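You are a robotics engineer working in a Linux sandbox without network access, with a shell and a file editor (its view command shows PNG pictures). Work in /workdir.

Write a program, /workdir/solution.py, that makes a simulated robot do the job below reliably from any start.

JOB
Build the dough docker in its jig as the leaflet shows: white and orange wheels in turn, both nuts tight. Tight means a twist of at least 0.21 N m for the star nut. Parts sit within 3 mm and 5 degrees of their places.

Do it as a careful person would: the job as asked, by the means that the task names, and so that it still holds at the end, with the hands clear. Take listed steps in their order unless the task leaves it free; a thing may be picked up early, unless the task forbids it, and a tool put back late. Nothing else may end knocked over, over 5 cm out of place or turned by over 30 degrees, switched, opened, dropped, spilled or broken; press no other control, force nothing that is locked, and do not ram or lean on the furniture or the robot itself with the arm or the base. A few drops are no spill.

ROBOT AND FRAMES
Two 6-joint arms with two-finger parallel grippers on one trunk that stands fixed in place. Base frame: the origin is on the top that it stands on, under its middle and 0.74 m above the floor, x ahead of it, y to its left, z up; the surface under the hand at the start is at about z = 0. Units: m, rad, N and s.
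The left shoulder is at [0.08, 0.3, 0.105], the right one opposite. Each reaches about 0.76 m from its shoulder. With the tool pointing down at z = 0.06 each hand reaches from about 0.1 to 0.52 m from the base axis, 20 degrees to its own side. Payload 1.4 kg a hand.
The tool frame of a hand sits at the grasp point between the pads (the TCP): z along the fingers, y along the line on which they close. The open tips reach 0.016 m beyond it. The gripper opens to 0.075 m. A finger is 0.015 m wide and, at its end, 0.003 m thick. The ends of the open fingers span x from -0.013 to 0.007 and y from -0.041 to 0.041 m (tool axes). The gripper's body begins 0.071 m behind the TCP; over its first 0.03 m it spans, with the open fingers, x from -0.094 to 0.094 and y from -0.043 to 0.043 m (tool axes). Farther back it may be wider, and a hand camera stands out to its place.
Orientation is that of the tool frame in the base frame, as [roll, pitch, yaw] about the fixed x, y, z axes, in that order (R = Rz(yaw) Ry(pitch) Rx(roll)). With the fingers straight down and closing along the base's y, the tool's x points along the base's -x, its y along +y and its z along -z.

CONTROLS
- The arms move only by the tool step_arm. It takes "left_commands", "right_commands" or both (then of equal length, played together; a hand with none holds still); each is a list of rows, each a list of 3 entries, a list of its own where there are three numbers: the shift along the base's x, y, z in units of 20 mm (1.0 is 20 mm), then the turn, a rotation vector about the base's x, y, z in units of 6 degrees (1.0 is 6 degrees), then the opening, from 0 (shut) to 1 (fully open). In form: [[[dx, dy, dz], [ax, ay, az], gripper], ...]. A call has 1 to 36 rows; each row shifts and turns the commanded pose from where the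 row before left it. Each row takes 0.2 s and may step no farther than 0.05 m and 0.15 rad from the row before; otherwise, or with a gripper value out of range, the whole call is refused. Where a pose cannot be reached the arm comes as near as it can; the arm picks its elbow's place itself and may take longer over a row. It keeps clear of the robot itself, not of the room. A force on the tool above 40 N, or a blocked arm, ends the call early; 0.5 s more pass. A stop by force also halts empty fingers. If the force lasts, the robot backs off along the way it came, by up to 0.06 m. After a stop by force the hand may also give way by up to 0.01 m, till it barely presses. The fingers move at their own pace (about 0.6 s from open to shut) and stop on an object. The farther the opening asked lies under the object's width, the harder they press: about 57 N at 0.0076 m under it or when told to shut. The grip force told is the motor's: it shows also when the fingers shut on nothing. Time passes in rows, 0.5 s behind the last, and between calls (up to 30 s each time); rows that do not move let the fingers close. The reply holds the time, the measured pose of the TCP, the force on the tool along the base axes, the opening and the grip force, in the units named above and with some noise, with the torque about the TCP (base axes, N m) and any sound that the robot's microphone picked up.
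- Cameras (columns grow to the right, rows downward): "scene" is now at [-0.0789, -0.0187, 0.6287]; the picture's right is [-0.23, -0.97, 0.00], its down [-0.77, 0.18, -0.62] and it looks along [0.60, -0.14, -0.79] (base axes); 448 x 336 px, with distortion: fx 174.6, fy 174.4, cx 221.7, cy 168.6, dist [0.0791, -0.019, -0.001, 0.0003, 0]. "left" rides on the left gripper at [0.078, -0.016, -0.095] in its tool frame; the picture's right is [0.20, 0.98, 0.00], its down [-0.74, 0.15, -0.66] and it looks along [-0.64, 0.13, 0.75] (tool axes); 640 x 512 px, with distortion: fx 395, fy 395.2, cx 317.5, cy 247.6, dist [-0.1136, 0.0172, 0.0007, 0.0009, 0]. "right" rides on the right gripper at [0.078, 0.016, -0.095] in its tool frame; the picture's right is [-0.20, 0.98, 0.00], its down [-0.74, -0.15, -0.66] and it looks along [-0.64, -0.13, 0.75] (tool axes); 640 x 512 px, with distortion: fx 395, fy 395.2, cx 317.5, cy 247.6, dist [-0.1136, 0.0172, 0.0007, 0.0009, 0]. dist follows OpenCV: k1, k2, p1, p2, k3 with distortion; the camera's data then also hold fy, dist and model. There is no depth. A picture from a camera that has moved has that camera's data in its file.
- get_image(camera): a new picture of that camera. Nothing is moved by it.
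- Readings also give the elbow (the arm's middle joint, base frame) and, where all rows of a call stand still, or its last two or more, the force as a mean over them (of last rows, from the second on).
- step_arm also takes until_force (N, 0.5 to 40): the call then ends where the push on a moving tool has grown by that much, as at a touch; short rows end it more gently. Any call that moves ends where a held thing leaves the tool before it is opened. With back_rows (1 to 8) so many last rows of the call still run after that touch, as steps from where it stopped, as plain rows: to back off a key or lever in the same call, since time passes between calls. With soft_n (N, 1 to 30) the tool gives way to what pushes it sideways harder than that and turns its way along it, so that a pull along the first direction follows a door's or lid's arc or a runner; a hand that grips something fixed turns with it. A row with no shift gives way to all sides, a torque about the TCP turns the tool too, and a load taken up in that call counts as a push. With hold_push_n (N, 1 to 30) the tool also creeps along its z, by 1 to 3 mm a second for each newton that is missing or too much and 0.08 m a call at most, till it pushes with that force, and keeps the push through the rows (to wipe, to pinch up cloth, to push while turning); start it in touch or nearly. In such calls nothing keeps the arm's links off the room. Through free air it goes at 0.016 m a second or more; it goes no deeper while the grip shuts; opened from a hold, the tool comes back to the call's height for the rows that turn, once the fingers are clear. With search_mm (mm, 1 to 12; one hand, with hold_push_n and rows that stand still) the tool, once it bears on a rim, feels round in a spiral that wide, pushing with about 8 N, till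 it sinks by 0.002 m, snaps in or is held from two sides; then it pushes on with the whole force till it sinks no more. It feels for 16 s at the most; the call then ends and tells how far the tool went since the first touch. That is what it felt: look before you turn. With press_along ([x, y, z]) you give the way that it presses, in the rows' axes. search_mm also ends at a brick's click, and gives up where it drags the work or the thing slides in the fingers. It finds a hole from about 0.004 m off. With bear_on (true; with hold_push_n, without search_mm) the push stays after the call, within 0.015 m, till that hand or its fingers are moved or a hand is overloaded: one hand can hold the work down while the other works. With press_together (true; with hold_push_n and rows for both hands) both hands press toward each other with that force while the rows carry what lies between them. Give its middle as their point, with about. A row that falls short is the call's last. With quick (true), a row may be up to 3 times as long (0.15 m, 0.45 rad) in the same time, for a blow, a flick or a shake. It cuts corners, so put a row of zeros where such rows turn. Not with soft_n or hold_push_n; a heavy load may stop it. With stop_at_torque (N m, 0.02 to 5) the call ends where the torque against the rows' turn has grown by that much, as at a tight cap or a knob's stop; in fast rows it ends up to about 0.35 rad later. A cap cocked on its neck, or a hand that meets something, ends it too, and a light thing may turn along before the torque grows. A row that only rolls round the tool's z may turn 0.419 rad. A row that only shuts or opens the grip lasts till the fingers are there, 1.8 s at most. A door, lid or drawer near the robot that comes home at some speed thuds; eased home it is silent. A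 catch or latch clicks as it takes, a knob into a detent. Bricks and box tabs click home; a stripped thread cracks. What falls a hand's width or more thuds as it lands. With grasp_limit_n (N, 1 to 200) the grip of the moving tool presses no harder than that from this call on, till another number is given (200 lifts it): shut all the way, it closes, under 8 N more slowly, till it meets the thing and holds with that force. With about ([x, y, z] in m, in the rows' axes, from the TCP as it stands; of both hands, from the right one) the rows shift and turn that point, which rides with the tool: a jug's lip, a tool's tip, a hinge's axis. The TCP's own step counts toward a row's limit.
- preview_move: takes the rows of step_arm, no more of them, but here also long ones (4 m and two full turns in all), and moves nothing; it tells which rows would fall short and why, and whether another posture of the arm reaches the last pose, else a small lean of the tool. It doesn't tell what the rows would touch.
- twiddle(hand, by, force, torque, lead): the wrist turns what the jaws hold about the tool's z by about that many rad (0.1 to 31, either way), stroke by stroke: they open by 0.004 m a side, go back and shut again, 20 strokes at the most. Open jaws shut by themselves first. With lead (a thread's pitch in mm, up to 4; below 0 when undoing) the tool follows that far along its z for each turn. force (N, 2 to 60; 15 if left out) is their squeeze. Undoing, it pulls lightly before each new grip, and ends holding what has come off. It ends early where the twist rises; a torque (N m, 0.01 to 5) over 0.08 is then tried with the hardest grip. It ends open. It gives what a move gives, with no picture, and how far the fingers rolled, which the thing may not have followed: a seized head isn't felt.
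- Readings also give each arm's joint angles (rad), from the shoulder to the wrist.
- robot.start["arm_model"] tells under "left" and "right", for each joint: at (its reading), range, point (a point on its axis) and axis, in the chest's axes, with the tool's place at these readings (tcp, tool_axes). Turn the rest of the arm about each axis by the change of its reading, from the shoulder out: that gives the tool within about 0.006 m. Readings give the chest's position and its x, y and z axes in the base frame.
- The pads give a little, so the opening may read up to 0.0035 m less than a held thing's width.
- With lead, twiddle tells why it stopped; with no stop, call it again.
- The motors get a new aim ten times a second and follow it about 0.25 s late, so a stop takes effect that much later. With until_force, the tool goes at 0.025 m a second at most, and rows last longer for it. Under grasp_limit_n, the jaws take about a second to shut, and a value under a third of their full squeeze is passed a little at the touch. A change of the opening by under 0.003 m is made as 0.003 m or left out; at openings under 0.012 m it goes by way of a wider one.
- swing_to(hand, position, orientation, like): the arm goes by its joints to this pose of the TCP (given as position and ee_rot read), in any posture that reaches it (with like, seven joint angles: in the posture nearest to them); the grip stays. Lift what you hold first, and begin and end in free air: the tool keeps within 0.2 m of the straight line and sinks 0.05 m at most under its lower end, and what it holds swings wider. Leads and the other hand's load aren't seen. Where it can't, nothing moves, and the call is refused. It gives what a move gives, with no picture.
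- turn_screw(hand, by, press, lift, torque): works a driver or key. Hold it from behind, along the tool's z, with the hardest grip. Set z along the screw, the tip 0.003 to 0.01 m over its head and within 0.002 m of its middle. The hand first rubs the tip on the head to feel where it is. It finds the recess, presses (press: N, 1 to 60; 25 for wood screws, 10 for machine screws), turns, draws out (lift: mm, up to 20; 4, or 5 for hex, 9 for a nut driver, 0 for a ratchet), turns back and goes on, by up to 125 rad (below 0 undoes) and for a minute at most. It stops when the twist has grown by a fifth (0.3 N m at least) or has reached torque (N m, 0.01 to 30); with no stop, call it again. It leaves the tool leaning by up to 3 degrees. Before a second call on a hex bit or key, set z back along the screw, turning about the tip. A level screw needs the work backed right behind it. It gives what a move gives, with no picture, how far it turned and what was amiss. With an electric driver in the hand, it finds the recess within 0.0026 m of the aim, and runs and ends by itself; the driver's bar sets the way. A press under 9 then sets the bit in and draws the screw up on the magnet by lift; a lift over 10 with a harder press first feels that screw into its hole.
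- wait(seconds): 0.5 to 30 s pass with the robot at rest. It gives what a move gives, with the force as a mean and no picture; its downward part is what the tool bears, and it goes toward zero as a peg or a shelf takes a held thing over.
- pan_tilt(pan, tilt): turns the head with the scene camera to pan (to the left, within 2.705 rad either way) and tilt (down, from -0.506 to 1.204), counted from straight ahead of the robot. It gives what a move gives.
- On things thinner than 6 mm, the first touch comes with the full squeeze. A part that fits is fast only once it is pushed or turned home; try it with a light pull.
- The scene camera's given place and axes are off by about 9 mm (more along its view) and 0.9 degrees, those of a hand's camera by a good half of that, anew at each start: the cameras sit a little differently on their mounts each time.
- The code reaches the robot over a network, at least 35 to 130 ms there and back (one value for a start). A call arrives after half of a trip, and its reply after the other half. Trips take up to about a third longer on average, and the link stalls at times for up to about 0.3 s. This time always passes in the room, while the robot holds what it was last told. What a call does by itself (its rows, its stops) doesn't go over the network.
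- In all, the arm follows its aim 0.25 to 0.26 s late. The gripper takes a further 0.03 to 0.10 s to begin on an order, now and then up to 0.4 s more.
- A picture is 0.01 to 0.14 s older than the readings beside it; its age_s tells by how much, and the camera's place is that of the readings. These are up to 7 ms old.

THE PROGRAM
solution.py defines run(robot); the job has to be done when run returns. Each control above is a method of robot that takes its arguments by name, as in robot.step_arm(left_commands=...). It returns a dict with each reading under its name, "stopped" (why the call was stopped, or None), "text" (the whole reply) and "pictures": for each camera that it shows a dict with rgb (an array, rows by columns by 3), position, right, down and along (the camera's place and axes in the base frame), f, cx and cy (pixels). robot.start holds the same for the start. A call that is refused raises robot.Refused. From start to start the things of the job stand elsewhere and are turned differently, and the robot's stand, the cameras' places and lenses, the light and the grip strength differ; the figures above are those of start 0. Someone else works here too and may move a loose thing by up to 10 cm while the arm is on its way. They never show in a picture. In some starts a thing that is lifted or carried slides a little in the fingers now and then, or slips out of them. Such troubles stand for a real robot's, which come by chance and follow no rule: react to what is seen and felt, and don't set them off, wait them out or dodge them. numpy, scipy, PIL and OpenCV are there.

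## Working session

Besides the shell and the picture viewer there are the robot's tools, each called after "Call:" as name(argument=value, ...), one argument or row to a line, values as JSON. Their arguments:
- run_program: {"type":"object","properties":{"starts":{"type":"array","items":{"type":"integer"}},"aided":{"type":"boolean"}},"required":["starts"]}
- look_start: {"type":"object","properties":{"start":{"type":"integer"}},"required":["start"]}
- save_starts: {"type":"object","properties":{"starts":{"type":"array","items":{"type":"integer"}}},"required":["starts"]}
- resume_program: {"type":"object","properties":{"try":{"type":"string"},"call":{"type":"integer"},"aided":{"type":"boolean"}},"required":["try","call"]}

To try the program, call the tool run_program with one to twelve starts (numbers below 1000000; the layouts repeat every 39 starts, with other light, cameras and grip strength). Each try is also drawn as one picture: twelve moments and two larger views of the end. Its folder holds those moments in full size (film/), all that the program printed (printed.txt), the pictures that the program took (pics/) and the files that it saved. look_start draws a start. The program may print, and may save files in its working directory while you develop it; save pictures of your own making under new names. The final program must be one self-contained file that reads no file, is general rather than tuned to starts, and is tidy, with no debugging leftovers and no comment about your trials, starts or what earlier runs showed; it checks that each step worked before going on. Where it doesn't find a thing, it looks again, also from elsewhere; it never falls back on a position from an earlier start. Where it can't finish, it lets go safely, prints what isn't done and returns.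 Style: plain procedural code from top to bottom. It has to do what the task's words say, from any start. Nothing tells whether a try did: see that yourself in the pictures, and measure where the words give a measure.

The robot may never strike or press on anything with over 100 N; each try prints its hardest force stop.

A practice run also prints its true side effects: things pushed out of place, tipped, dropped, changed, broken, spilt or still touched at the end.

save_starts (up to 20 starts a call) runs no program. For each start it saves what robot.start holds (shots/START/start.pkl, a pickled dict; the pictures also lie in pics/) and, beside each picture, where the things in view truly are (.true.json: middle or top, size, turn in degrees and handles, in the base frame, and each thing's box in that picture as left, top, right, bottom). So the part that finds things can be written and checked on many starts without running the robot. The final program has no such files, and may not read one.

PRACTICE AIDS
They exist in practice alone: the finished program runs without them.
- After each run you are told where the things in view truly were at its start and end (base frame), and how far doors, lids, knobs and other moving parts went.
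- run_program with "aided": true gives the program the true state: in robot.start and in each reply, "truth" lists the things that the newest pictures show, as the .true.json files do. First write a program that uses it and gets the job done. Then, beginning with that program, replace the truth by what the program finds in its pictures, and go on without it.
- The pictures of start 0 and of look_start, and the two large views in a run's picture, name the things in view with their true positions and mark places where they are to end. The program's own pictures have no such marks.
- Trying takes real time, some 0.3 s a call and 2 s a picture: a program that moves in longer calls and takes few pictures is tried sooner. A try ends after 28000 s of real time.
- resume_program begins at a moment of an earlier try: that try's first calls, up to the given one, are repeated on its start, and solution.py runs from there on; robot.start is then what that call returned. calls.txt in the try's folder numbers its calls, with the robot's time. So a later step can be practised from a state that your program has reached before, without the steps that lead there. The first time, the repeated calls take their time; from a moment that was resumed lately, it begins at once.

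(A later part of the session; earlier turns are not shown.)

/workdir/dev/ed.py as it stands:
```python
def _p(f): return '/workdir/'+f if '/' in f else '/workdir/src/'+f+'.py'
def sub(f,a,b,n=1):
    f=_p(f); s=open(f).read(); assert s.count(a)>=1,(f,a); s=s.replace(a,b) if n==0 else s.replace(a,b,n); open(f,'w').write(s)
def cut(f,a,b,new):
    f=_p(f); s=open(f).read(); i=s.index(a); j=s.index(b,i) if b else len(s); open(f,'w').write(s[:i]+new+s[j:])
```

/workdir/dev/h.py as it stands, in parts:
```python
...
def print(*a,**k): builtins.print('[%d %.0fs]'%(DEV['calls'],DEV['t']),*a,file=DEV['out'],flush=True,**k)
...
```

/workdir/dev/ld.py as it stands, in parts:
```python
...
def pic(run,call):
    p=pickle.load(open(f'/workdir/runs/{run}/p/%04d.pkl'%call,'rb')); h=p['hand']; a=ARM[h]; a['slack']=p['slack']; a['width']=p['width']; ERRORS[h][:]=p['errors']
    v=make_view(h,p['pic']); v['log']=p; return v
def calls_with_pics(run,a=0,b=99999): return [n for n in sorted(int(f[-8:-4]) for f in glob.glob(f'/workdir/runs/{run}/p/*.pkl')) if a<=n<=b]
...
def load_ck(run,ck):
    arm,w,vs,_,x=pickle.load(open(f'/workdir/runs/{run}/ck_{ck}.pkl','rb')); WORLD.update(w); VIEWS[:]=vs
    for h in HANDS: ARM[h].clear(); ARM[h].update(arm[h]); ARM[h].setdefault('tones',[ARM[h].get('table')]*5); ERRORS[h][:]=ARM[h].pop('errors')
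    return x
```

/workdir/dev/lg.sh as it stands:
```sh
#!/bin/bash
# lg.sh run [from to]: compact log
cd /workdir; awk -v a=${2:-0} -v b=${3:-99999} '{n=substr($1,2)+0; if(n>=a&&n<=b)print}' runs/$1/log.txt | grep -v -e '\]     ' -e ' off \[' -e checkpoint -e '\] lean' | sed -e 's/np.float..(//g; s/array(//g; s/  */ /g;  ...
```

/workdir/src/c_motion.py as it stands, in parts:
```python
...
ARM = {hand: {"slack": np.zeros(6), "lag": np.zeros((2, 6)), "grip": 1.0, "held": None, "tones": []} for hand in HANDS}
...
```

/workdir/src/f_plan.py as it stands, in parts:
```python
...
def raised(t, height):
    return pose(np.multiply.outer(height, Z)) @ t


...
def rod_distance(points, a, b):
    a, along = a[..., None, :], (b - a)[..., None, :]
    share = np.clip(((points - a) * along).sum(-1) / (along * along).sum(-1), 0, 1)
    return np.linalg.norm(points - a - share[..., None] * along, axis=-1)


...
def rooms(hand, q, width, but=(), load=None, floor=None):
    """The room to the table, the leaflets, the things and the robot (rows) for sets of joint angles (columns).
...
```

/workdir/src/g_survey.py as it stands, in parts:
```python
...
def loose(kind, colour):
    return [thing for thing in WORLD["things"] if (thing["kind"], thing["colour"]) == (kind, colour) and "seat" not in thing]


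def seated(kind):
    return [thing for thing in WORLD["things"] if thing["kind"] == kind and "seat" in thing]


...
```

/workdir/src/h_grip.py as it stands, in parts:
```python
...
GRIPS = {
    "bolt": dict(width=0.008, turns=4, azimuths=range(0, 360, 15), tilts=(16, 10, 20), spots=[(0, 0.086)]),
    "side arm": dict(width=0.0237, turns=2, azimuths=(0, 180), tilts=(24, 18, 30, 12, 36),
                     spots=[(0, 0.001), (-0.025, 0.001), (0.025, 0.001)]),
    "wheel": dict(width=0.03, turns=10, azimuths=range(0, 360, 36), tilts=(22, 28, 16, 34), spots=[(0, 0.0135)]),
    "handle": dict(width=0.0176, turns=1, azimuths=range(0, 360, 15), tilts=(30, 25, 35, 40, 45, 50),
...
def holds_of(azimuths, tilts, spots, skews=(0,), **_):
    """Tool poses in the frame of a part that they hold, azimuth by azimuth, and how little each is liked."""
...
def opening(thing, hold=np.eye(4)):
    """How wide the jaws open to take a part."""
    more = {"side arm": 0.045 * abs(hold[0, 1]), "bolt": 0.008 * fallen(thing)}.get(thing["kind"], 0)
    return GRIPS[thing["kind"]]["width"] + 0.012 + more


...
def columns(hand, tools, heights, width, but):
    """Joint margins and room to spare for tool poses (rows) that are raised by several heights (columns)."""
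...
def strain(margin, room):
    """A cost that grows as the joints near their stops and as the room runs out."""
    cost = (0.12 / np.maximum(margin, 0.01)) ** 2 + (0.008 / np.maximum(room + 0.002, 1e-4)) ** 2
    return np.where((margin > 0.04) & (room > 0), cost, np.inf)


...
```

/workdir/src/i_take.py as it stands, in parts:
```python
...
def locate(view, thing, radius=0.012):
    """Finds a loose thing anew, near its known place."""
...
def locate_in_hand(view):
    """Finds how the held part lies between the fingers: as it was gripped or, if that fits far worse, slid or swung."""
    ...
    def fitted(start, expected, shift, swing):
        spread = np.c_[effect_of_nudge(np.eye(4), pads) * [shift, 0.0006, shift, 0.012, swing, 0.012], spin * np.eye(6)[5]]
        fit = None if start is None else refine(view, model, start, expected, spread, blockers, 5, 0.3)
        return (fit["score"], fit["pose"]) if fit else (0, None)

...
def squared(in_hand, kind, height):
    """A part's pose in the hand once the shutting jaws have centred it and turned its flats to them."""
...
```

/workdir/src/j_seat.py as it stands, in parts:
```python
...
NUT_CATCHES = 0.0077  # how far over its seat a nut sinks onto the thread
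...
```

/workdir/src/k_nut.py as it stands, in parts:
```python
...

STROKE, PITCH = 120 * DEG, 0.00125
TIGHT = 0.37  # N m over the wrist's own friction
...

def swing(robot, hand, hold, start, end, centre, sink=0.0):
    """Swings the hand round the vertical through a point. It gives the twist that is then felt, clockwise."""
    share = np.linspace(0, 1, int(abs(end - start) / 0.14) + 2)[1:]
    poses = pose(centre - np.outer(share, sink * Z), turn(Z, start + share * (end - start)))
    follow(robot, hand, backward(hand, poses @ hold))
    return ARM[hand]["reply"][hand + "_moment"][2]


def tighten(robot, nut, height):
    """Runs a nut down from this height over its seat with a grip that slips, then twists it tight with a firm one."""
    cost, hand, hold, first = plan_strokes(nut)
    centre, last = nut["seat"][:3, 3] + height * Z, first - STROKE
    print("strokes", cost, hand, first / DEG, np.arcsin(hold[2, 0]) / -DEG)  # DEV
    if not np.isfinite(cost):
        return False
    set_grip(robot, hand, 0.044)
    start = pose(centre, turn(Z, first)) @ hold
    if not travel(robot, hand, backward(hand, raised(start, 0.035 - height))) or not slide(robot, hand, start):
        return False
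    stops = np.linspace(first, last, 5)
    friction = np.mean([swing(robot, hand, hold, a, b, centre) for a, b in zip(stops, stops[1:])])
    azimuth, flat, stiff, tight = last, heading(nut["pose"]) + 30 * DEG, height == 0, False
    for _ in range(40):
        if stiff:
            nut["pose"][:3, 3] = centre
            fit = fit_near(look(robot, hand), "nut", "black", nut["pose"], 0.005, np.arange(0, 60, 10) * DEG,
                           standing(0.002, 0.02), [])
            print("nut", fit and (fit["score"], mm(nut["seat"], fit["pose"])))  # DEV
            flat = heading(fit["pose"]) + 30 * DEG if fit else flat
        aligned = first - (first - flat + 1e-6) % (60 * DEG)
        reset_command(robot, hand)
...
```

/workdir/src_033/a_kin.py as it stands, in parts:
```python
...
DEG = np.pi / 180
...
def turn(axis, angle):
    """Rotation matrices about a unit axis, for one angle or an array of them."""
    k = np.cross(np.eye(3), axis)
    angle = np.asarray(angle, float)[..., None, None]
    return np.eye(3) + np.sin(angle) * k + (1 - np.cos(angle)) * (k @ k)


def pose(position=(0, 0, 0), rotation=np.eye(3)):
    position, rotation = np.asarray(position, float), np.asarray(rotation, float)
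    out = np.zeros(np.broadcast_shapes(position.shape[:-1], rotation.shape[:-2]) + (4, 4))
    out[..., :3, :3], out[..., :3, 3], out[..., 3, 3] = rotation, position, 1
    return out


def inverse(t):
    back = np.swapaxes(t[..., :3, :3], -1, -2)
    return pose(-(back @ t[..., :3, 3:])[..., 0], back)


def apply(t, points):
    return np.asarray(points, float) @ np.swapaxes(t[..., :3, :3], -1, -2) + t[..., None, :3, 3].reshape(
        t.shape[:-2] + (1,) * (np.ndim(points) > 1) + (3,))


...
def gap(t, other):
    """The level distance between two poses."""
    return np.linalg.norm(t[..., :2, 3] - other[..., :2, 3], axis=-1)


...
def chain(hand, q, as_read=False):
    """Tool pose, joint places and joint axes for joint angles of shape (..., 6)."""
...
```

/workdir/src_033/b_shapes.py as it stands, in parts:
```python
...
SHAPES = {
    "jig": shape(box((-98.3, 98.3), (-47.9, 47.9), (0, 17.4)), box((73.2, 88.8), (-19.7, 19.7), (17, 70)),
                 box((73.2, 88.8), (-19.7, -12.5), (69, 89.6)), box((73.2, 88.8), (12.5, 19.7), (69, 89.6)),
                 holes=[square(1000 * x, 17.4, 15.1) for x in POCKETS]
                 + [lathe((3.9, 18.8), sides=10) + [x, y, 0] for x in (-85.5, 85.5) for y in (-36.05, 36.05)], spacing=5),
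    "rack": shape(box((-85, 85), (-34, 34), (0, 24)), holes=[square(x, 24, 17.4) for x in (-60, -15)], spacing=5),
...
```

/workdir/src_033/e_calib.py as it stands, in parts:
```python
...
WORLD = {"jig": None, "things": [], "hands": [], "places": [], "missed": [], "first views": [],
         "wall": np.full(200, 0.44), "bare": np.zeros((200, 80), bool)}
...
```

```bash
cd /workdir && python3 - <<'E'
exec(open('/workdir/dev/ed.py').read())
sub('i_take','''        return (fit["score"], fit["pose"]) if fit else (0, None)''','''        return (fit["score"] * min(fit["count"] / 35, 1), fit["pose"]) if fit else (0, None)''')
cut('k_nut','STROKE, PITCH','def swing','''PITCH = 0.00125
TIGHT = 0.37  # N m over the wrist's own friction


def plan_strokes(nut):
    """The cost, the hand, its pose on the nut and the azimuths between which a stroke goes best."""
    step, options = 10 * DEG, []
    for hand in WORLD["hands"]:
        for dislike, hold in enumerate(holds_of([0], (22, 18, 26, 30, 34), GRIPS["nut"]["spots"])[0]):
            tools = pose(nut["seat"][:3, 3], turn(Z, np.arange(36) * step)) @ hold
            margin, room = columns(hand, tools, np.array([[0, NUT_CATCHES, 0.035]]), opening(nut), [nut])
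            costs = strain(margin.min(1), np.minimum(room.min(1) + 0.005, 0.008))
            for steps, penalty in ((12, 0), (9, 3)):
                cost = np.max([np.roll(costs, i) for i in range(steps + 1)], axis=0) + 0.02 * dislike + penalty
                options.append((cost.min(), hand, hold, cost.argmin() * step, (cost.argmin() - steps) * step))
    return min(options, key=lambda option: option[0])


''')
sub('k_nut','''    cost, hand, hold, first = plan_strokes(nut)
    centre, last = nut["seat"][:3, 3] + height * Z, first - STROKE
    print("strokes", cost, hand, first / DEG,''','''    cost, hand, hold, first, last = plan_strokes(nut)
    centre = nut["seat"][:3, 3] + height * Z
    print("strokes", cost, hand, first / DEG, last / DEG,''')
sub('k_nut','for _ in range(40):','for _ in range(60):')
E
cat > dev/t100.py <<'E'
exec(open('/workdir/dev/ld.py').read())
run='034_start128'; cks=sorted(int(f.split('_')[-1][:-4]) for f in glob.glob(f'runs/{run}/ck_*.pkl')); print(cks[:8])
load_ck(run,[c for c in cks if c>239][0]); G=[t for t in things_ if 0] if 0 else None
import copy
a=pickle.load(open(f'runs/{run}/ck_%d.pkl'%[c for c in cks if c>239][0],'rb'))[1]['things']
false=[t for t in a if t['kind']=='side arm' and 'as gripped' in t]
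print(len(false))
load_ck(run,221); t=min(loose('side arm','blue'),key=lambda t:gap(t['pose'],pose([.16,-.07,0]))); v=pic(run,229); locate(v,t)
v=pic(run,239); t['in hand']=t['as gripped']=squared(inverse(raised(v['tool'],-.024))@t['pose'],'side arm',.003); ARM['left']['held']=t; ARM['left']['width']=.023
locate_in_hand(v); p=v['tool']@t['in hand']; print(apply(p,SHAPES['side arm']['middle'])*1000,np.arccos(p[2,2])/DEG)
for s in (138,151,135,136,141,120,117,119,122):
    run='034_start%d'%s; load_ck(run,max(int(f.split('_')[-1][:-4]) for f in glob.glob(f'runs/{run}/ck_*.pkl')))
    for nut in seated('nut'):
        c,h,hold,a,b=plan_strokes(nut); print(s,'%.2f'%nut['seat'][0,3],'%.1f'%c,h,round(a/DEG),round(b/DEG),round(np.arcsin(hold[2,0])/-DEG))
E
python3 dev/t100.py
```

```text
[155, 190, 221, 499, 590, 626, 716, 723]
1
located side arm (0.86, array([ 2.27, -0.24, -0.58, -0.03, -0.15, -0.33]))
in hand 0.68 0.68 [ 0.94 -0.33  1.16 -0.06 -0.09  0.91]
[163.69 -71.09  28.58] 0.25333473147347224
138 0.37 4.0 left 0 -90 34
151 0.36 2.5 left 20 -100 34
135 0.31 2.4 left 10 -110 34
135 0.36 2.2 left 20 -100 34
136 0.32 1.3 left 10 -110 34
136 0.37 2.2 left 20 -100 34
141 0.36 2.0 left 20 -100 34
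141 0.30 1.2 left 10 -110 34
120 0.32 2.2 left 10 -110 34
120 0.37 2.2 left 20 -100 34
117 0.32 1.5 right 100 -20 34
117 0.37 1.9 right 100 -20 34
119 0.31 1.9 left 90 -30 34
119 0.36 2.2 left 80 -40 34
122 0.36 2.7 left 60 -60 34
122 0.31 4.0 left 50 -40 34
```

```bash
cd /workdir && for r in 117 120 135 136 141 119 122 125 142 138 151; do echo "== $r pecks $(grep -ac pecked runs/034_start$r/log.txt) firm $(grep -ac ' firm ' runs/034_start$r/log.txt)"; dev/lg.sh 034_start$r 0 $([ $r = 138 ] && echo 740 || ([ $r = 151 ] && echo 855 || echo 99999)) | grep -E 'look around|NO ROUTE|slipped|None$|False|wide|stuck|cut short|drag|move aside|STEP .* [1-9] cost|strokes|!!' | cut -c1-120; done
```

```text
== 117 pecks 29 firm 14
[443] look around
[521] STEP side arm blue 1 cost 7.1 right (-0.0), 24.0))
[551] stuck [7.88 3.55 124.81 1.56 -2.99 -0.05] [-2. -0.8 6.3 -0.07 0.03 -0.05]
[579] wide 0.66 0.66 [0.03 -0.63 -0.39 0. 0.07 0.16]
[650] wide 0.66 0.66 [-0.86 -0.63 0.67 -0.02 -0.23 -0.29]
[696] wide 0.65 0.67 [-1.38 -0.37 -0.13 -0.37 -0.13 -0.31]
[737] wide 0.58 0.58 [-0.63 -0.99 0.65 0.49 0.08 0.49]
[824] wide 0.64 0.76 [-1.42 0.62 -0.6 0.12 0.69 0.19]
[828] wide 0.64 0.64 [-0.23 0.39 0.04 -0.03 0.35 0.24]
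[896] strokes 3.57 right 100.0 29.99
[1044] strokes 2.07 right 100.0 29.99
[1179] strokes 3.57 right 100.0 29.99
== 120 pecks 12 firm 28
[235] !! stopped in row 6 (left hand): the held thing left the tool; the commanded pose is now the measured one
[235] !! stopped stopped in row 6 (left hand): the held thing left the tool; the commanded pose is now the measured one
[235] cut short: time_s: 562.4
[239] look around
[320] STEP side arm blue 1 cost 8.0 left (179.0), 24.0))
[380] wide 0.60 0.60 [0.04 -0.04 -0.21 0.18 -0.09 0.5]
[464] wide 0.65 0.66 [0.75 0.92 0.44 0.12 0.17 1.16]
[468] wide 0.65 0.65 [1.14 1.11 0.68 -0.02 0. 1.28]
[568] wide 0.38 0.83 [-0.55 -3.15 -36.16 -2.02 -0.05 -0.26]
[610] look around
[694] STEP handle blue 1 cost 3.5 right (89.0), 49.0))
[737] move aside side arm [0.48 -0.12] 1.39 right [0.18 -0.04]
[841] strokes 8.01 left 20.0 29.99
[998] strokes 4.00 left 10.0 29.99
[1146] strokes 8.01 left 20.0 29.99
== 135 pecks 14 firm 29
[150] move aside wheel [0.16 0.3] 1.33 left [0.3 0.14]
[277] stuck [6.29 5.04 124.64 1.37 -2.54 -0.22] [-0.1 0.1 5.2 -0.1 -0.04 0.]
[279] stuck [0.37 2.72 127.62 3.57 -1.12 0.2] [0.9 3.2 2.8 -0.07 0.07 -0.06]
[281] stuck [0.99 1.69 127.2 -0.65 -1.22 0.2] [3. 3.8 6. -0.03 0.29 0.02]
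[283] stuck [4.03 5.59 127.7 2.14 0.07 0.15] [2.6 4.2 6.7 -0.06 0.03 0.04]
[285] stuck [4.12 2.27 125.37 1.59 -4.14 -0.35] [1.9 2.4 4.8 -0.05 0.04 0.03]
[331] wide 0.65 0.65 [-0.12 0.36 0.01 -0.04 -0.05 -1.17]
[335] wide 0.65 0.66 [-0.26 0.4 0.13 -0.01 -0.16 -1.06]
[408] wide 0.65 0.65 [-0.34 0.15 0.22 -0.09 -0.19 -0.76]
[635] strokes 7.70 left 20.0 29.99
[790] strokes 3.69 left 10.0 29.99
[938] strokes 7.70 left 20.0 29.99
== 136 pecks 14 firm 29
[308] wide 0.64 0.65 [0.05 0.56 0.25 0.04 -0.08 0.53]
[383] wide 0.60 0.61 [-0.1 0.21 -0.48 -0.1 -0.15 1.13]
[514] move aside side arm [0.56 -0.28] 1.21 right [0.44 -0.24]
[618] strokes 6.34 left 20.0 29.99
[771] strokes 1.72 left 10.0 29.99
[919] strokes 6.34 left 20.0 29.99
== 141 pecks 12 firm 14
[249] stuck [3.02 1.19 123.59 0.9 -1.85 -0.03] [-1. -0.5 4. -0.03 0.01 -0.07]
[251] stuck [1.38 1.72 126.68 3.93 -1.51 -0.03] [2.5 2. 5.6 -0.12 0.28 0.03]
[253] stuck [1.64 1.82 125.24 -0.16 -1.54 0.01] [2.1 3.3 4.6 -0.03 0.07 0.04]
[255] stuck [3.75 4.68 126.02 2.35 0.07 -0.03] [3. 4. 6. -0.09 -0.01 -0.04]
[391] located wheel None
[391] look around
[473] move aside wheel [0.07 0.02] 2.50 right [0.1 -0.04]
[496] STEP wheel orange 1 cost 1.0 right (-37.0), 22.0))
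[686] strokes 4.83 left 20.0 29.99
[867] strokes 1.48 left 10.0 29.99
[1003] strokes 4.83 left 20.0 29.99
== 119 pecks 12 firm 24
[80] move aside wheel [0.12 0.39] 2.90 left [0.18 0.54]
[206] stuck [9.4 2.19 124.91 0.98 -3.08 -0.62] [-1. 0.4 4. -0.08 -0.1 -0.04]
[225] located wheel None
[225] look around
[269] STEP wheel white 1 cost 2.6 left (71.0), 27.0))
[435] wide 0.62 0.63 [-0.76 -0.12 0.89 0.39 0.05 -0.77]
[569] strokes 3.26 left 80.0 29.99
[727] strokes 2.30 left 90.0 29.99
[876] strokes 3.26 left 80.0 29.99
== 122 pecks 14 firm 51
[81] move aside side arm [0.53 -0.02] 6.07 left [0.2 0.52]
[96] wide 0.29 0.64 [-2.11 0.04 -0.06 0.01 -1.78 2.2]
[100] wide 0.58 0.66 [-0.13 0.67 1.35 0.35 2.36 -1.21]
[104] move aside nut [0.23 0.34] 0.41 left [0.3 0.2]
[230] wide 0.63 0.73 [-2.4 -0.01 -0.11 -0.08 -0. 0.08]
[232] wide 0.65 0.79 [0.73 0.04 -8.49 -0. -13.57 0.55]
[234] wide 0.65 0.69 [0.82 0.04 -8.4 -0.02 -13.43 0.44]
[238] wide 0.62 0.76 [0.74 0.04 -8.49 -0.03 -13.52 0.51]
[281] wide 0.59 0.61 [0.07 -0.19 -0.41 -0.06 -0.2 0.14]
[285] wide 0.56 0.56 [-0.71 0.04 -0.2 -0.17 0.12 -0.04]
[287] wide 0.42 0.44 [-0.4 -0.07 -0.43 -0.09 0.69 -0.44]
[361] located wheel None
[361] look around
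[404] STEP wheel white 1 cost 0.8 left (71.0), 27.0))
[416] wide 0.58 0.58 [-0.28 -1.27 0.69 -0.3 0.06 0.54]
[420] wide 0.48 0.49 [-0.29 -2.13 1.09 -0.51 -0.37 -0.22]
[422] wide 0.39 0.43 [-0.2 -0.78 0.32 -1.78 0.3 0.31]
[425] wide 0.54 0.54 [-0.23 -1.07 0.64 -0.18 -0.1 0.44]
[429] look around
[472] STEP wheel white 2 cost 1.3 left (35.0), 34.0))
[484] wide 0.54 0.55 [0.5 0.27 -0.15 0.14 0.46 0.95]
[488] wide 0.48 0.47 [0.12 -0.11 -0. 0.24 0.52 1.07]
[566] wide 0.53 0.55 [0.19 0.06 0.2 -0.36 0.1 0.06]
[570] wide 0.60 0.61 [0.23 -0.28 0.45 0.16 -0.23 -0.23]
[639] wide 0.61 0.62 [-0.33 0. -0.27 0. -0.05 -0.46]
[700] strokes 3.89 left 59.99 29.99
[842] wide 0.63 0.66 [-0.76 -0.39 0.47 -0.53 1. 1.94]
[854] strokes 6.36 left 70.0 29.99
[1031] strokes 3.89 left 59.99 29.99
== 125 pecks 14 firm 27
[80] move aside side arm [0.18 0.31] 2.30 left [0.22 0.46]
[95] wide 0.60 0.81 [-0.27 0.17 -2.18 0.19 -3.3 0.08]
[146] !! stopped in row 17 (left hand): the held thing left the tool; the commanded pose is now the measured one
[146] !! stopped stopped in row 17 (left hand): the held thing left the tool; the commanded pose is now the measured one
[146] cut short: time_s: 342.2
[147] NO ROUTE left [-0.17 -0.12 0.2 1.16 0.12 -0.46] [0.11 -0.12 0.32 1.17 0.18 -0.66] mount_part
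[147] The bolt has slipped out of the fingers.
[162] look around
[199] look around
[235] move aside bolt [0.34 0.21] 3.18 left [0.3 0.18]
[250] ring None
[250] wide 0.53 0.44 [1.22 12.52 -2.64 5.37 -0.57 0.2]
[254] ring None
[254] wide 0.56 0.73 [1.99 10.11 -7.26 3.65 -0.43 -0.49]
[258] STEP bolt None 1 cost 0.8 left (179.0), 16.0))
[305] wide 0.64 0.73 [0.03 0.12 -1.75 -0.03 -3.65 -0.11]
[307] wide 0.55 0.73 [0.18 0.23 -1.9 0.13 -3.74 -0.06]
[368] wide 0.57 0.58 [-0.21 -0.05 -0.61 -0.26 -0.02 -1.73]
[372] wide 0.62 0.65 [-0.98 -0.84 -0.26 -0.09 0.51 -1.46]
[374] wide 0.54 0.55 [-0.25 -0.02 -0.67 0.08 -0.01 -1.29]
[452] wide 0.65 0.65 [-0.74 0.56 0.74 -0.21 -0.07 -0.06]
[456] wide 0.66 0.66 [-0.77 0.42 0.55 -0.05 -0.03 -0.38]
[529] wide 0.57 0.58 [-0.43 0.68 -0.06 -0.07 0.24 -0.09]
[533] wide 0.60 0.61 [0.08 -0.15 0.46 -0.28 0.34 -0.13]
[675] strokes 2.73 left 70.0 29.99
[816] wide 0.63 0.62 [-0.64 0.48 1.36 -1.09 -0.95 -2.23]
[829] strokes 3.70 left 70.0 29.99
[976] strokes 2.73 left 70.0 29.99
[985] nut None
== 142 pecks 12 firm 22
[165] wide 0.41 0.81 [0.37 -0.12 -1.77 0.25 -3.78 0.31]
[188] inspect side arm None
[267] wide 0.62 0.62 [-0.25 -0.12 0.09 0.18 0.1 0.46]
[343] wide 0.66 0.66 [-0.27 -1.42 -0.06 -0.1 -0.06 -0.36]
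[477] strokes 2.09 left 80.0 29.99
[664] strokes 2.26 left 90.0 29.99
[806] strokes 2.09 left 80.0 29.99
== 138 pecks 19 firm 0
[150] drag nut 8.50 right [0.02 -0.03 0.] (59.99), 45.00))
[161] move aside nut [0.5 -0.02] 3.75 right [0.28 -0.18]
[174] wide 0.58 0.71 [0.62 0.5 -0.85 1.33 -2.6 1.03]
[285] stuck [-6.95 2.57 123.95 1.2 2.53 0.28] [-2. 0.3 3.4 0.09 -0.17 0.04]
[313] wide 0.64 0.66 [-0.23 0.26 0.75 -0.14 -0.38 1.07]
[451] located wheel None
[451] look around
[531] STEP wheel white 1 cost 0.6 left (-37.0), 22.0))
[628] wide 0.65 0.66 [0.86 -0.26 -0.06 -0.07 -0.55 -0.17]
== 151 pecks 14 firm 0
[169] wide 0.58 0.83 [-6.44 -2.35 -4.38 -0.55 0.82 3.62]
[173] look around
[317] STEP bolt None 1 cost 0.8 right (44.0), 16.0))
[453] stuck [-9.9 -4.05 121.7 -1.01 2.73 -0.27] [-0.8 2.6 9.3 -0.11 -0.2 -0.08]
[462] !! stopped stopped in row 35 (right hand): the arm was blocked; the commanded pose is now the measured one
[462] cut short: time_s: 978.0
[463] NO ROUTE right [0.3 0.96 -0.74 1.44 1.22 1.39] [0.3 1.01 -0.73 1.43 1.23 1.39] views_of_stack
[487] wide 0.65 0.66 [-0.68 -0.42 0.6 -0.26 0.16 0.39]
[553] located wheel None
[553] look around
[634] STEP wheel white 1 cost 0.8 left (71.0), 27.0))
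[646] wide 0.63 0.64 [0.11 -0.36 -0.23 -0.15 -0.06 0.31]
```

```bash
cd /workdir && python3 - <<'E'
exec(open('/workdir/dev/ed.py').read())
cut('k_nut','    step, options = 10 * DEG, []','def swing','''    step, options = 10 * DEG, []
    for hand in WORLD["hands"]:
        for tilt, steps, dislike in ((30, 12, 0), (34, 12, 3), (30, 9, 4), (34, 9, 6)):
            hold = holds_of([0], [tilt], GRIPS["nut"]["spots"])[0][0]
            tools = pose(nut["seat"][:3, 3], turn(Z, np.arange(36) * step)) @ hold
            margin, room = columns(hand, tools, np.array([[0, NUT_CATCHES, 0.035]]), opening(nut), [nut])
            cost = strain(margin.min(1), np.minimum(room.min(1) + 0.005, 0.008))
            cost = np.max([np.roll(cost, i) for i in range(steps + 1)], axis=0) + dislike
            options.append((cost.min(), hand, hold, cost.argmin() * step, (cost.argmin() - steps) * step))
    return min(options, key=lambda option: option[0])


''')
E
dev/lg.sh 034_start117 225 560 | grep -v 'in hand' | cut -c1-110; grep -a -A22 '^\[462.*cut short' runs/034_start151/log.txt | cut -c1-200 | head -24
```

```text
[225] tip 2 0.00 2 [0.35 0.28 -0.19]
[225] tip 2 0.00 2 [0.49 0.08 -0.28]
[225] STEP side arm blue 0 cost 6.3 right (179.0), 29.0))
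[230] located side arm (0.86, [-1.28, 1.11, -0.26, 0.07, -0.04, 0.01]))
[235] at grip [-0.67 -0.39 0.22 -0.18 -0.21 0.02]
[247] tips (-0.0, -0.02) [1, 1] [0.13 0.03 0.19 0.83 0.26 1.88]
[253] over [-0.18 -0.13 3.09] [0. 0. 0.] true 0.4 -0.2 z -0.7 lean 0
[255] pecked [-0.68 1.36 -1.32] [-0.2 -0.9 5.3 0.01 0.02 -0.01]
[262] tips (-0.0, -0.02) [1, 1] [1.09 -0.07 0.1 -2.27 -0.05 -0.31]
[266] over [0.05 -0.06 2.49] [0. 0. 0.] true 0.5 -0.2 z -0.7 lean 0
[268] pecked [-3.7 -2.93 -6.32] [0.3 0.2 1.3 0. -0.08 -0.01]
[274] over [-0.45 0.5 3.27] [0. 0. 0.] true -1.2 1.1 z 0.2 lean 0
[276] pecked [-1.3 0.15 -2.95] [0. 0.2 3.5 0.01 -0.2 0.06]
[278] entered [0.37 0.01 -3.17] [-0.9 0.6 3.9 0.02 -0.16 -0.03]
[285] tips (-0.0, -0.02) [1, 1] [-0.35 -0.28 -0.03 5.63 0.67 0.79]
[288] over [-0.13 -0.23 3.57] [0. 0. 0.] true 0.4 -1.1 z 0.4 lean 0
[290] pecked [-3.28 -3.44 -6.59] [0.2 0.4 1.1 0.01 -0.07 -0.01]
[298] over [0.3 -0.43 2.43] [0. 0. 0.] true 4.8 0.1 z -0.8 lean 0
[300] pecked [0.42 0.11 -0.31] [0. 0.7 4.7 -0.05 -0.16 0.]
[308] tips (-0.0, -0.02) [1, 1] [0.12 -0.02 0.01 2.54 0.31 0.36]
[311] over [-0.37 -0.07 2.69] [0. 0. 0.] true 0.5 -0.2 z 0.3 lean 0
[313] pecked [-4.1 -3.31 -7.42] [-0.4 -0.7 0.7 0.01 -0.06 -0.03]
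[319] over [-0.47 -0.19 3.3] [2. 0. 0.] true 3.8 0.2 z 0.7 lean 0
[321] pecked [0.29 0.53 -1.53] [0. -0.3 5.1 -0.05 -0.13 0.]
[329] tips (-0.0, -0.02) [1, 1] [-0.46 -0.06 -0.04 0.01 -0.27 -0.]
[332] over [-0.35 0.47 3.39] [0. 0. 0.] true 0.4 -0.2 z -0.4 lean 0
[334] pecked [-2.16 -2.37 -7.81] [-0.1 0.2 4.2 -0.04 -0.17 0.02]
[340] over [0.11 0.19 2.21] [-2. 0.01 0.] true -4.2 -0.1 z 0.1 lean 0
[342] pecked [-1.42 0.93 -2.14] [0.4 -0.2 5.7 0. -0.21 -0.03]
[344] entered [0.41 1.37 -2.82] [-1.8 0. 4.4 0.01 -0.18 0.]
[351] tips (-0.0, -0.02) [1, 1] [-1.59 -0.03 -0.14 -2.95 -0.16 -0.38]
[354] over [0.26 0. 3.28] [0. 0. 0.] true 0.5 -1.2 z 0.1 lean 1
[356] pecked [-2.61 -1.49 -6.43] [0. -0.9 0.4 -0.03 -0.05 0.]
[365] over [0.8 1.11 3.98] [-0. 2. 0.] true -4.2 2.1 z 0.0 lean 0
[367] pecked [-0.28 0.56 0.41] [0. 0.3 3.8 -0.04 -0.19 0.02]
[375] tips (-0.0, -0.02) [1, 1] [1.69 0.08 0.16 3.66 2.5 0.54]
[378] over [0.13 -0.51 2.13] [0. 0. 0.] true 1.4 -1.2 z -0.0 lean 0
[380] pecked [-3.08 -2.19 -7.5] [-0.2 -0.6 0.8 -0.02 -0.08 -0.02]
[387] over [0.09 0.5 3.91] [0.01 -2. 0.] true 3.8 -1.8 z -0.0 lean 0
[389] pecked [1.2 1.36 -0.52] [-0.2 0.8 4.2 0.01 -0.15 0.03]
[396] tips (-0.0, -0.02) [1, 1] [-0.82 0.27 -0.08 -2.3 -0.33 -0.31]
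[399] over [0.44 0.22 2.91] [0. 0. 0.] true 0.4 -0.2 z -0.8 lean 0
[401] pecked [-2.86 -2.84 -6.14] [0.9 -0.2 1.2 0.03 -0.05 -0.03]
[404] over [-0.12 0.2 3.98] [4. 0. 0.] true 4.8 0.1 z 0.3 lean 0
[406] pecked [1.29 1.16 -0.42] [0.1 0.3 4.8 -0.02 -0.16 -0.03]
[414] tips (-0.0, -0.02) [1, 1] [1.27 0.23 0.11 5.33 0.39 0.73]
[423] over [-0.19 0.1 3.02] [0. 0. 0.] true 1.4 -0.2 z 0.1 lean 0
[425] pecked [-2.09 -0.72 -8.72] [0.8 -0.6 0.8 0.02 -0.08 0.02]
[430] over [-0. -0.15 4.01] [-4. -0.01 0.] true -3.2 0.2 z -0.2 lean 0
[432] pecked [-1.06 -0.44 -2.86] [0. 0.5 3.8 -0.01 -0.2 0.02]
[434] entered [0.69 -0.51 -3.02] [0.7 -0.4 4.3 0.02 -0.19 0.02]
[443] look around
[515] found 13
[521] tip 2 0.00 2 [-0.1 0.22 0.48]
[521] tip 2 0.00 2 [-0.19 0.15 0.36]
[521] STEP side arm blue 1 cost 7.1 right (-0.0), 24.0))
[525] located side arm (0.93, [-1.72, 0.13, -0.47, 0.03, 0.13, 0.18]))
[529] at grip [-0.79 -0.09 0.22 -0.21 -0.28 0.08]
[538] tips (-0.0, 0.02) [1, 1] [0.13 0.11 0.04 0.17 -0.1 0.26]
[541] over [-0.09 0.46 4.05] [0. 0. 0.] true -0.5 -0.1 z -0.4 lean 0
[543] pecked [-2.57 -2.29 -8.47] [-0.4 0. 1.1 0.03 -0.04 0.]
[548] over [0.17 0.29 3.51] [0. 0. 0.] true -0.2 0.1 z -0.1 lean 0
[550] pecked [-4.16 -2.24 -8.73] [0.6 1. 1.5 0.01 -0.07 -0.02]
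[551] stuck [7.88 3.55 124.81 1.56 -2.99 -0.05] [-2. -0.8 6.3 -0.07 0.03 -0.05]
[556] down [0.49 0.36 68.75 2.01 0.02 -0.07] 0.06 [0. 0.6 1.2 -0.08 -0.02 0.01]
[462 978s] cut short: time_s: 978.0
left_position: [0.2395, 0.4249, 0.2857]
left_ee_rot: [3.096, 0.743, -2.625]
left_contact_force: [0.3, 0.0, 0.3]
left_moment: [0.04, 0.01, 0.02]
left_width: 0.0
left_finger_force: 34.8
left_joint angles: [-0.606, -0.511, 0.0, 1.653, 1.257, 1.555, -0.066]
left_elbow: [-0.0299, 0.2381, 0.  about the tool's z of: [0.524, -0.349]
the right forearm leant on something, up to 18 N
chest position: [-0.0, 0.0, 0.1053]
chest axes: [[1.0, 0.0, 0.0], [0.0, 1.0, 0.0], [0.0, 0.0, 1.0]]
stops so far: 1
stopped in row 35 (right hand): the arm was blocked; the commanded pose is now the measured one
[463 979s] NO ROUTE right [ 0.3   0.96 -0.74  1.44  1.22  1.39] [ 0.3   1.01 -0.73  1.43  1.23  1.39] views_of_stack
[467 997s] inspect side arm (0.91, array([ 0.83, -0.16,  0.01, -0.03, -0.  ,  1.17]))
[470 1003s] tip 2 0.008 2 [ 0.17 -0.08  0.11]
[470 1003s] tip 2 0.008 2 [-0.19 -0.14 -0.16]
[470 1003s] checkpoint
[470 1003s] STEP wheel white 0 cost 2.6 left (np.float64(-144.0), np.float64(27.0))
[477 1028s] located wheel (0.65, array([ 0.74,  1.74, -0.13, -0.07,  0.15,  0.06]))
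[484 1040s] at grip [-1.07  0.18 -0.34  0.08  0.26 -0.01]
[487 1042s]   wide 0.65 0.66 [-0.68 -0.42  0.6  -0.26  0.16  0.39]
```

```bash
cd /workdir && grep -rla 'leant' runs --include=*.txt | head -20; ls runs/034_start151 | grep -v -E '^(v_|ck_)'; sed -n '462,464p' runs/034_start151/calls.txt | cut -c1-300; cat src/a_kin.py | sed -n 60,134p
cat > dev/t101.py <<'E'
exec(open('/workdir/dev/ld.py').read())
load_ck('034_start151',470); q=np.array([0.3,0.96,-0.74,1.44,1.22,1.39]); t,p,a=chain('right',q); print(p*1000,t[:3,3]*1000)
for th in WORLD['things']:
    P=apply(th['pose'],SHAPES[th['kind']]['skin']); print(th['kind'],th['pose'][:3,3]*1000,[round(float(rod_distance(P,p[i],p[i+1]).min()*1000)) for i in (1,2,3,4)])
E
python3 dev/t101.py
```

```text
runs/034_start151/log.txt
calls.txt
film
film.png
lags.pkl
log.txt
p
pics
printed.txt
solution.py
462 978.0 s step_arm
463 978.8 s swing_to
464 981.6 s swing_to


def rotmat(vector):
    return Rotation.from_rotvec(vector).as_matrix()


def nudged(t, step):
    """A pose shifted and turned in its own axes by the six numbers of `step`."""
    return t @ pose(step[:3], rotmat(step[3:]))


def difference(t, other):
    between = inverse(t) @ other
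    return np.concatenate([between[..., :3, 3], rotvec(between[..., :3, :3])], -1)


def gap(t, other):
    """The level distance between two poses."""
    return np.linalg.norm(t[..., :2, 3] - other[..., :2, 3], axis=-1)


def foot(hand, as_read):
    """Where an arm stands: truly, or as the robot's readings take it."""
    return pose(BASE[hand]) if as_read else nudged(pose(BASE[hand]), ERRORS[hand][4])


def chain(hand, q, as_read=False):
    """Tool pose, joint places and joint axes for joint angles of shape (..., 6)."""
    q, base = np.asarray(q, float), foot(hand, as_read)
    rotation, place, places, axes = base[:3, :3], base[:3, 3] + np.zeros(q.shape[:-1] + (3,)), [], []
    for i in range(6):
        place = place + rotation @ LINKS[i]
        rotation = rotation @ turn(AXES[i], q[..., i])
        places.append(place)
        axes.append(rotation @ AXES[i])
    rotation = rotation @ TOOL_AT_ZERO
    return pose(place - rotation @ WRIST, rotation), np.stack(places, -2), np.stack(axes, -2)


def forward(hand, q, as_read=False):
    return chain(hand, q, as_read)[0]


def backward(hand, tool, as_read=False):
    """Joint angles (elbow up) for tool poses; NaN where the arm is too short."""
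    tool = inverse(foot(hand, as_read)) @ tool
    wrist = tool[..., :3, 3] + tool[..., :3, :3] @ WRIST
    q1 = np.arctan2(wrist[..., 1], wrist[..., 0])
    m = turn(Z, -q1) @ tool[..., :3, :3] @ TOOL_AT_ZERO.T
    pitch = np.arctan2(-m[..., 2, 0], m[..., 0, 0])
    q5 = np.arcsin(np.clip(m[..., 1, 0], -1, 1))
    q6 = np.arctan2(-m[..., 1, 2], m[..., 1, 1])
    ahead = np.hypot(wrist[..., 0], wrist[..., 1]) - LINKS[1, 0] - LINKS[4, 0] * np.cos(pitch)
    up = wrist[..., 2] - LINKS[1, 2] + LINKS[4, 0] * np.sin(pitch)
    upper, fore = LINKS[2, 2], np.linalg.norm(LINKS[3])
    cosine = (ahead ** 2 + up ** 2 - upper ** 2 - fore ** 2) / (2 * upper * fore)
    bend = np.arccos(np.where(np.abs(cosine) < 1, cosine, np.nan))
    q2 = np.arctan2(ahead, up) - np.arctan2(fore * np.sin(bend), upper + fore * np.cos(bend))
    q3 = bend - np.arctan2(LINKS[3, 0], LINKS[3, 2])
    return np.stack([q1, q2, q3, pitch - q2 - q3, q5, q6], -1)


def joint_margin(hand, q):
    """How far the joints are from their stops, from a straight elbow and from a wrist with two axes in line."""
    motors = q - ERRORS[hand][0]
    margins = [(motors - LOW).min(-1), (HIGH - motors).min(-1), (q[..., 2] + 1.2) / 2, 1.35 - np.abs(motors[..., 4])]
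    return np.nan_to_num(np.min(margins, axis=0), nan=-9)


def read_pose(reply, hand):
    return pose(reply[hand + "_position"], Rotation.from_euler("xyz", reply[hand + "_ee_rot"]).as_matrix())


def read_joints(reply, hand):
    return SIGNS[hand] * (np.delete(reply[hand + "_joint angles"], 2) - [0, 0, np.pi / 2, 0, np.pi / 2, 0])
[[  59.65 -299.82   -1.74]
 [  76.47 -293.81  103.64]
 [ 279.74 -229.75  259.45]
 [ 520.49 -155.21  269.7 ]
 [ 515.8  -157.23  195.88]
 [ 515.8  -157.23  195.88]] [456.68   3.39 178.7 ]/workdir/src/f_plan.py:57: RuntimeWarning: invalid value encountered in divide
  share = np.clip(((points - a) * along).sum(-1) / (along * along).sum(-1), 0, 1)
Traceback (most recent call last):
  File "/workdir/dev/t101.py", line 4, in <module>
    P=apply(th['pose'],SHAPES[th['kind']]['skin']); print(th['kind'],th['pose'][:3,3]*1000,[round(float(rod_distance(P,p[i],p[i+1]).min()*1000)) for i in (1,2,3,4)])
                                                                                            ~~~~~^^^^^^^^^^^^^^^^^^^^^^^^^^^^^^^^^^^^^^^^^^^^^^^
ValueError: cannot convert float NaN to integer
```

```bash
cd /workdir && sed -i 's/for i in (1,2,3,4)\]/for i in (1,2,3)]/' dev/t101.py && cat >> dev/t101.py <<'E'
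print(WORLD['wall'][60:110:2])
r=rooms('right',q[None],0.04); print(r.ravel())
E
python3 dev/t101.py 2>&1 | tail -17; ls runs/034_start151/film; python3 - <<'E'
import pickle
for c in (150,):
    import glob
    T={}
    for f in sorted(glob.glob('/workdir/runs/034_start151/p/*.pkl'))[:60]:
        for t in pickle.load(open(f,'rb'))['truth'] or []:
            if 'leaflet' in t['name']: T[t['name']]=t
    print(T)
E
```

```text
 [ 515.8  -157.23  195.88]
 [ 515.8  -157.23  195.88]] [456.68   3.39 178.7 ]
rack [ 344.14 -211.86    0.  ] [176, 235, 194]
bolt [306.52  31.2   10.11] [277, 259, 280]
bolt [361.52  31.67   9.84] [288, 246, 243]
handle [ 384.12 -210.59   24.  ] [159, 128, 120]
wheel [251.57 251.51   0.  ] [514, 508, 495]
wheel [452.7  -58.58   0.  ] [329, 265, 202]
wheel [184.12  14.7    0.  ] [299, 341, 393]
wheel [431.28 148.01   0.  ] [453, 387, 343]
wheel [198.21 116.71   0.  ] [391, 411, 433]
side arm [334.85  31.28  18.01] [334, 319, 283]
side arm [ 146.09 -151.65    0.  ] [164, 275, 382]
nut [215.34 -63.55   0.  ] [248, 294, 350]
nut [172.42 211.7    0.  ] [487, 503, 521]
[0.72 0.72 0.72 0.72 0.72 0.72 0.72 0.72 0.72 0.72 0.72 0.72 0.72 0.72 0.72 0.72 0.72 0.72 0.72 0.72 0.72 0.72 0.72 0.72 0.72]
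[0.06 0.15 0.03 0.17]
00_0s.png
01_83s.png
02_187s.png
03_319s.png
04_615s.png
05_960s.png
06_1331s.png
07_1827s.png
08_2505s.png
09_2933s.png
10_3425s.png
11_3956s.png
{'dough docker leaflet': {'name': 'dough docker leaflet', 'centre': [0.623, 0.038, 0.133], 'size': [0.42, 0.193, 0.265], 'yaw': -93.0, 'tilt': 0, 'foot_top_z': [0.0, 0.265]}}
```

View /workdir/runs/034_start151/film.png

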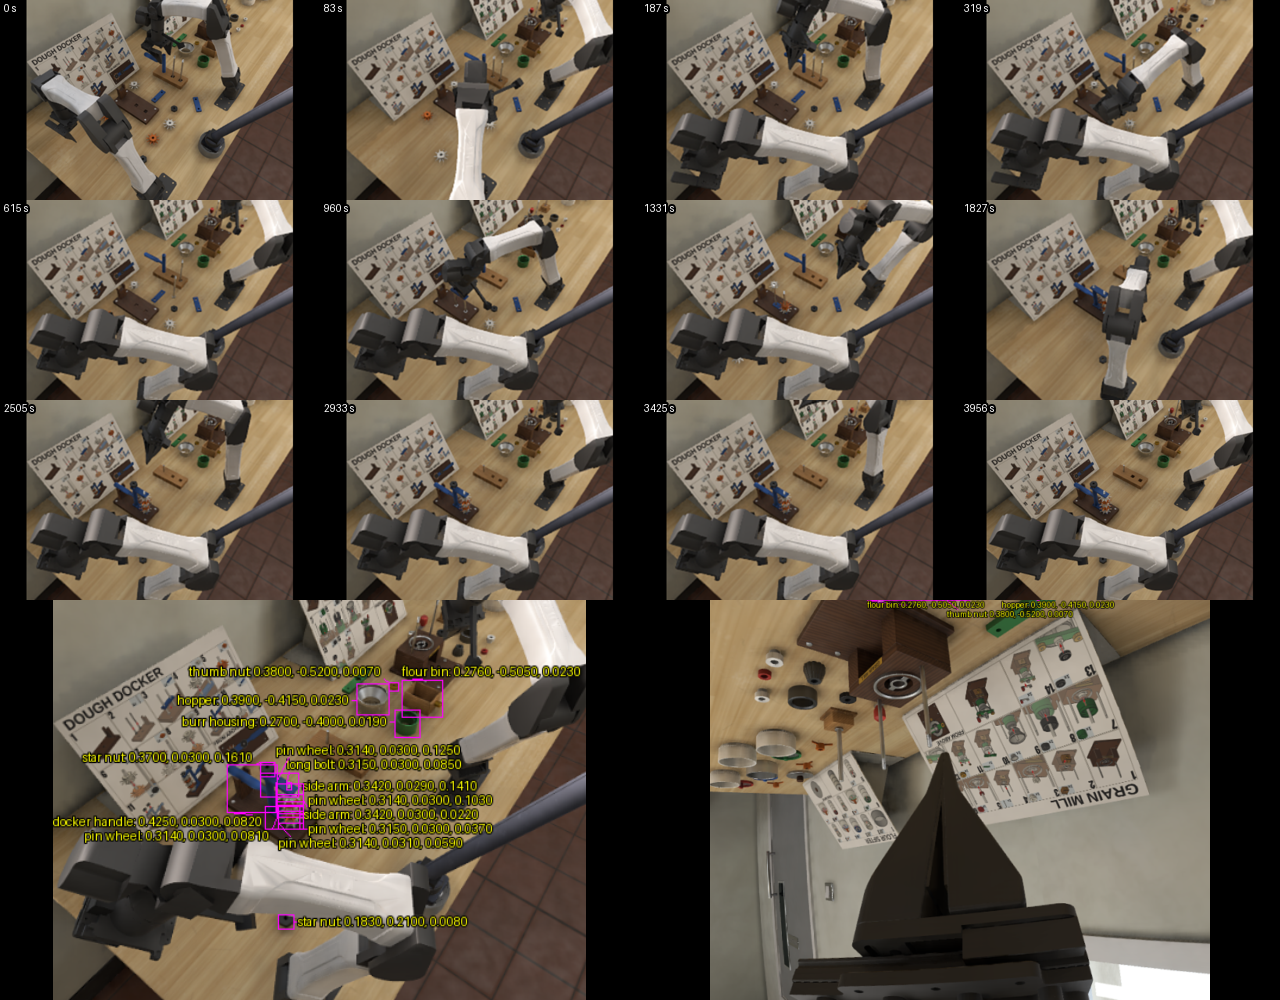

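```bash
cd /workdir && cat > dev/t102.py <<'E'
exec(open('/workdir/dev/ld.py').read())
for run in sys.argv[1:]:
    cks=sorted(int(f.split('_')[-1][:-4]) for f in glob.glob(f'runs/{run}/ck_*.pkl')); T={}
    for c in calls_with_pics(run,0,cks[0]):
        for t in pickle.load(open(f'runs/{run}/p/%04d.pkl'%c,'rb'))['truth'] or []:
            if 'docker leaflet' in t['name']: T=t
    last=None
    for c in cks:
        load_ck(run,c); j=int(WORLD['jig'][1,3]*100+100); w=(WORLD['wall'][j-30:j+31:3]*100).round().astype(int)
        if last is None or (w!=last).any(): print(run[4:],c,'leaf %.0f dy %.0f yaw %.0f'%(T['centre'][0]*100-9.6,(T['centre'][1]-WORLD['jig'][1,3])*100,T['yaw']) if T else '',w)
        last=w
E
python3 dev/t102.py $(ls runs | grep ^034) | cut -c1-150 | awk '{k[$1]++; if(k[$1]<=3)print}'
```

```text
start117 156 leaf 49 dy 11 yaw -91 [72 72 72 72 72 72 72 72 72 72 72 72 72 72 49 49 49 49 49 72 72]
start119 99 leaf 52 dy -8 yaw -90 [72 51 51 51 51 51 51 51 51 51 51 51 51 51 51 55 72 72 72 72 72]
start119 269 leaf 52 dy -8 yaw -90 [72 51 51 51 51 51 51 51 51 51 51 51 51 51 51 54 72 72 72 72 72]
start120 150 leaf 54 dy -4 yaw -91 [72 72 72 53 53 53 53 53 53 53 53 53 53 53 53 53 53 72 72 72 72]
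start120 320 leaf 54 dy -4 yaw -91 [72 72 54 54 54 54 54 54 54 54 53 53 54 54 55 54 54 72 72 72 72]
start120 694 leaf 54 dy -4 yaw -91 [72 72 72 72 53 53 53 53 53 53 53 53 53 53 53 53 53 72 72 72 72]
start122 123 leaf 54 dy 1 yaw -88 [72 72 72 68 53 53 53 53 52 52 52 52 52 52 52 52 52 52 71 72 72]
start122 404 leaf 54 dy 1 yaw -88 [72 72 72 68 53 53 53 52 52 52 52 52 52 52 52 52 52 52 71 72 72]
start122 472 leaf 54 dy 1 yaw -88 [72 72 72 68 53 53 53 53 52 52 52 52 52 52 52 52 52 52 71 72 72]
start125 99 leaf 53 dy -4 yaw -91 [72 72 51 51 52 52 52 52 52 52 52 52 52 52 52 52 53 72 72 72 72]
start125 199 leaf 53 dy -4 yaw -91 [72 72 51 51 51 51 51 51 51 51 52 52 52 52 52 52 53 72 72 72 72]
start125 235 leaf 53 dy -4 yaw -91 [72 72 51 51 51 51 51 51 51 51 52 52 52 52 52 52 62 72 72 72 72]
start128 155 leaf 51 dy -3 yaw -90 [71 71 71 71 49 49 49 49 49 49 49 49 49 49 49 71 72 72 72 72 72]
start128 590 leaf 51 dy -3 yaw -90 [71 71 71 71 71 49 49 49 49 49 49 49 49 49 72 72 72 72 72 72 72]
start128 716 leaf 51 dy -3 yaw -90 [71 71 71 71 49 49 49 49 49 49 49 49 49 49 50 71 72 72 72 72 72]
start135 168 leaf 54 dy -0 yaw -90 [72 72 72 53 53 53 53 53 53 52 52 52 52 52 52 52 52 72 72 72 72]
start136 150 leaf 51 dy -4 yaw -88 [72 72 72 72 51 51 51 51 51 50 50 50 50 72 72 72 72 72 72 72 72]
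start138 181 leaf 54 dy 2 yaw -90 [72 72 72 72 53 53 53 53 53 53 53 53 53 53 53 53 53 53 72 72 72]
start138 1080 leaf 54 dy 2 yaw -90 [72 72 72 72 53 53 53 53 53 53 53 53 53 53 53 53 53 72 72 72 72]
start138 1185 leaf 54 dy 2 yaw -90 [72 72 72 72 53 53 53 53 53 53 53 53 53 53 53 53 53 53 72 72 72]
start141 154 leaf 54 dy -2 yaw -89 [72 71 53 52 52 52 52 52 52 52 52 52 52 52 51 51 72 71 71 71 71]
start141 473 leaf 54 dy -2 yaw -89 [71 71 53 52 52 52 52 52 52 52 52 52 51 51 51 51 72 72 71 72 72]
start142 81 leaf 53 dy 5 yaw -92 [72 72 72 72 72 72 72 51 51 51 51 51 52 52 52 52 52 52 52 53 62]
start151 150 leaf 53 dy 1 yaw -93 [72 72 72 72 72 50 51 51 51 51 51 51 52 52 52 52 52 72 72 72 72]
start151 317 leaf 53 dy 1 yaw -93 [72 72 72 72 72 72 72 72 72 72 72 72 72 72 67 52 58 72 72 72 72]
start151 634 leaf 53 dy 1 yaw -93 [72 72 72 72 51 51 51 51 51 51 51 52 52 52 52 52 52 52 72 72 72]
```

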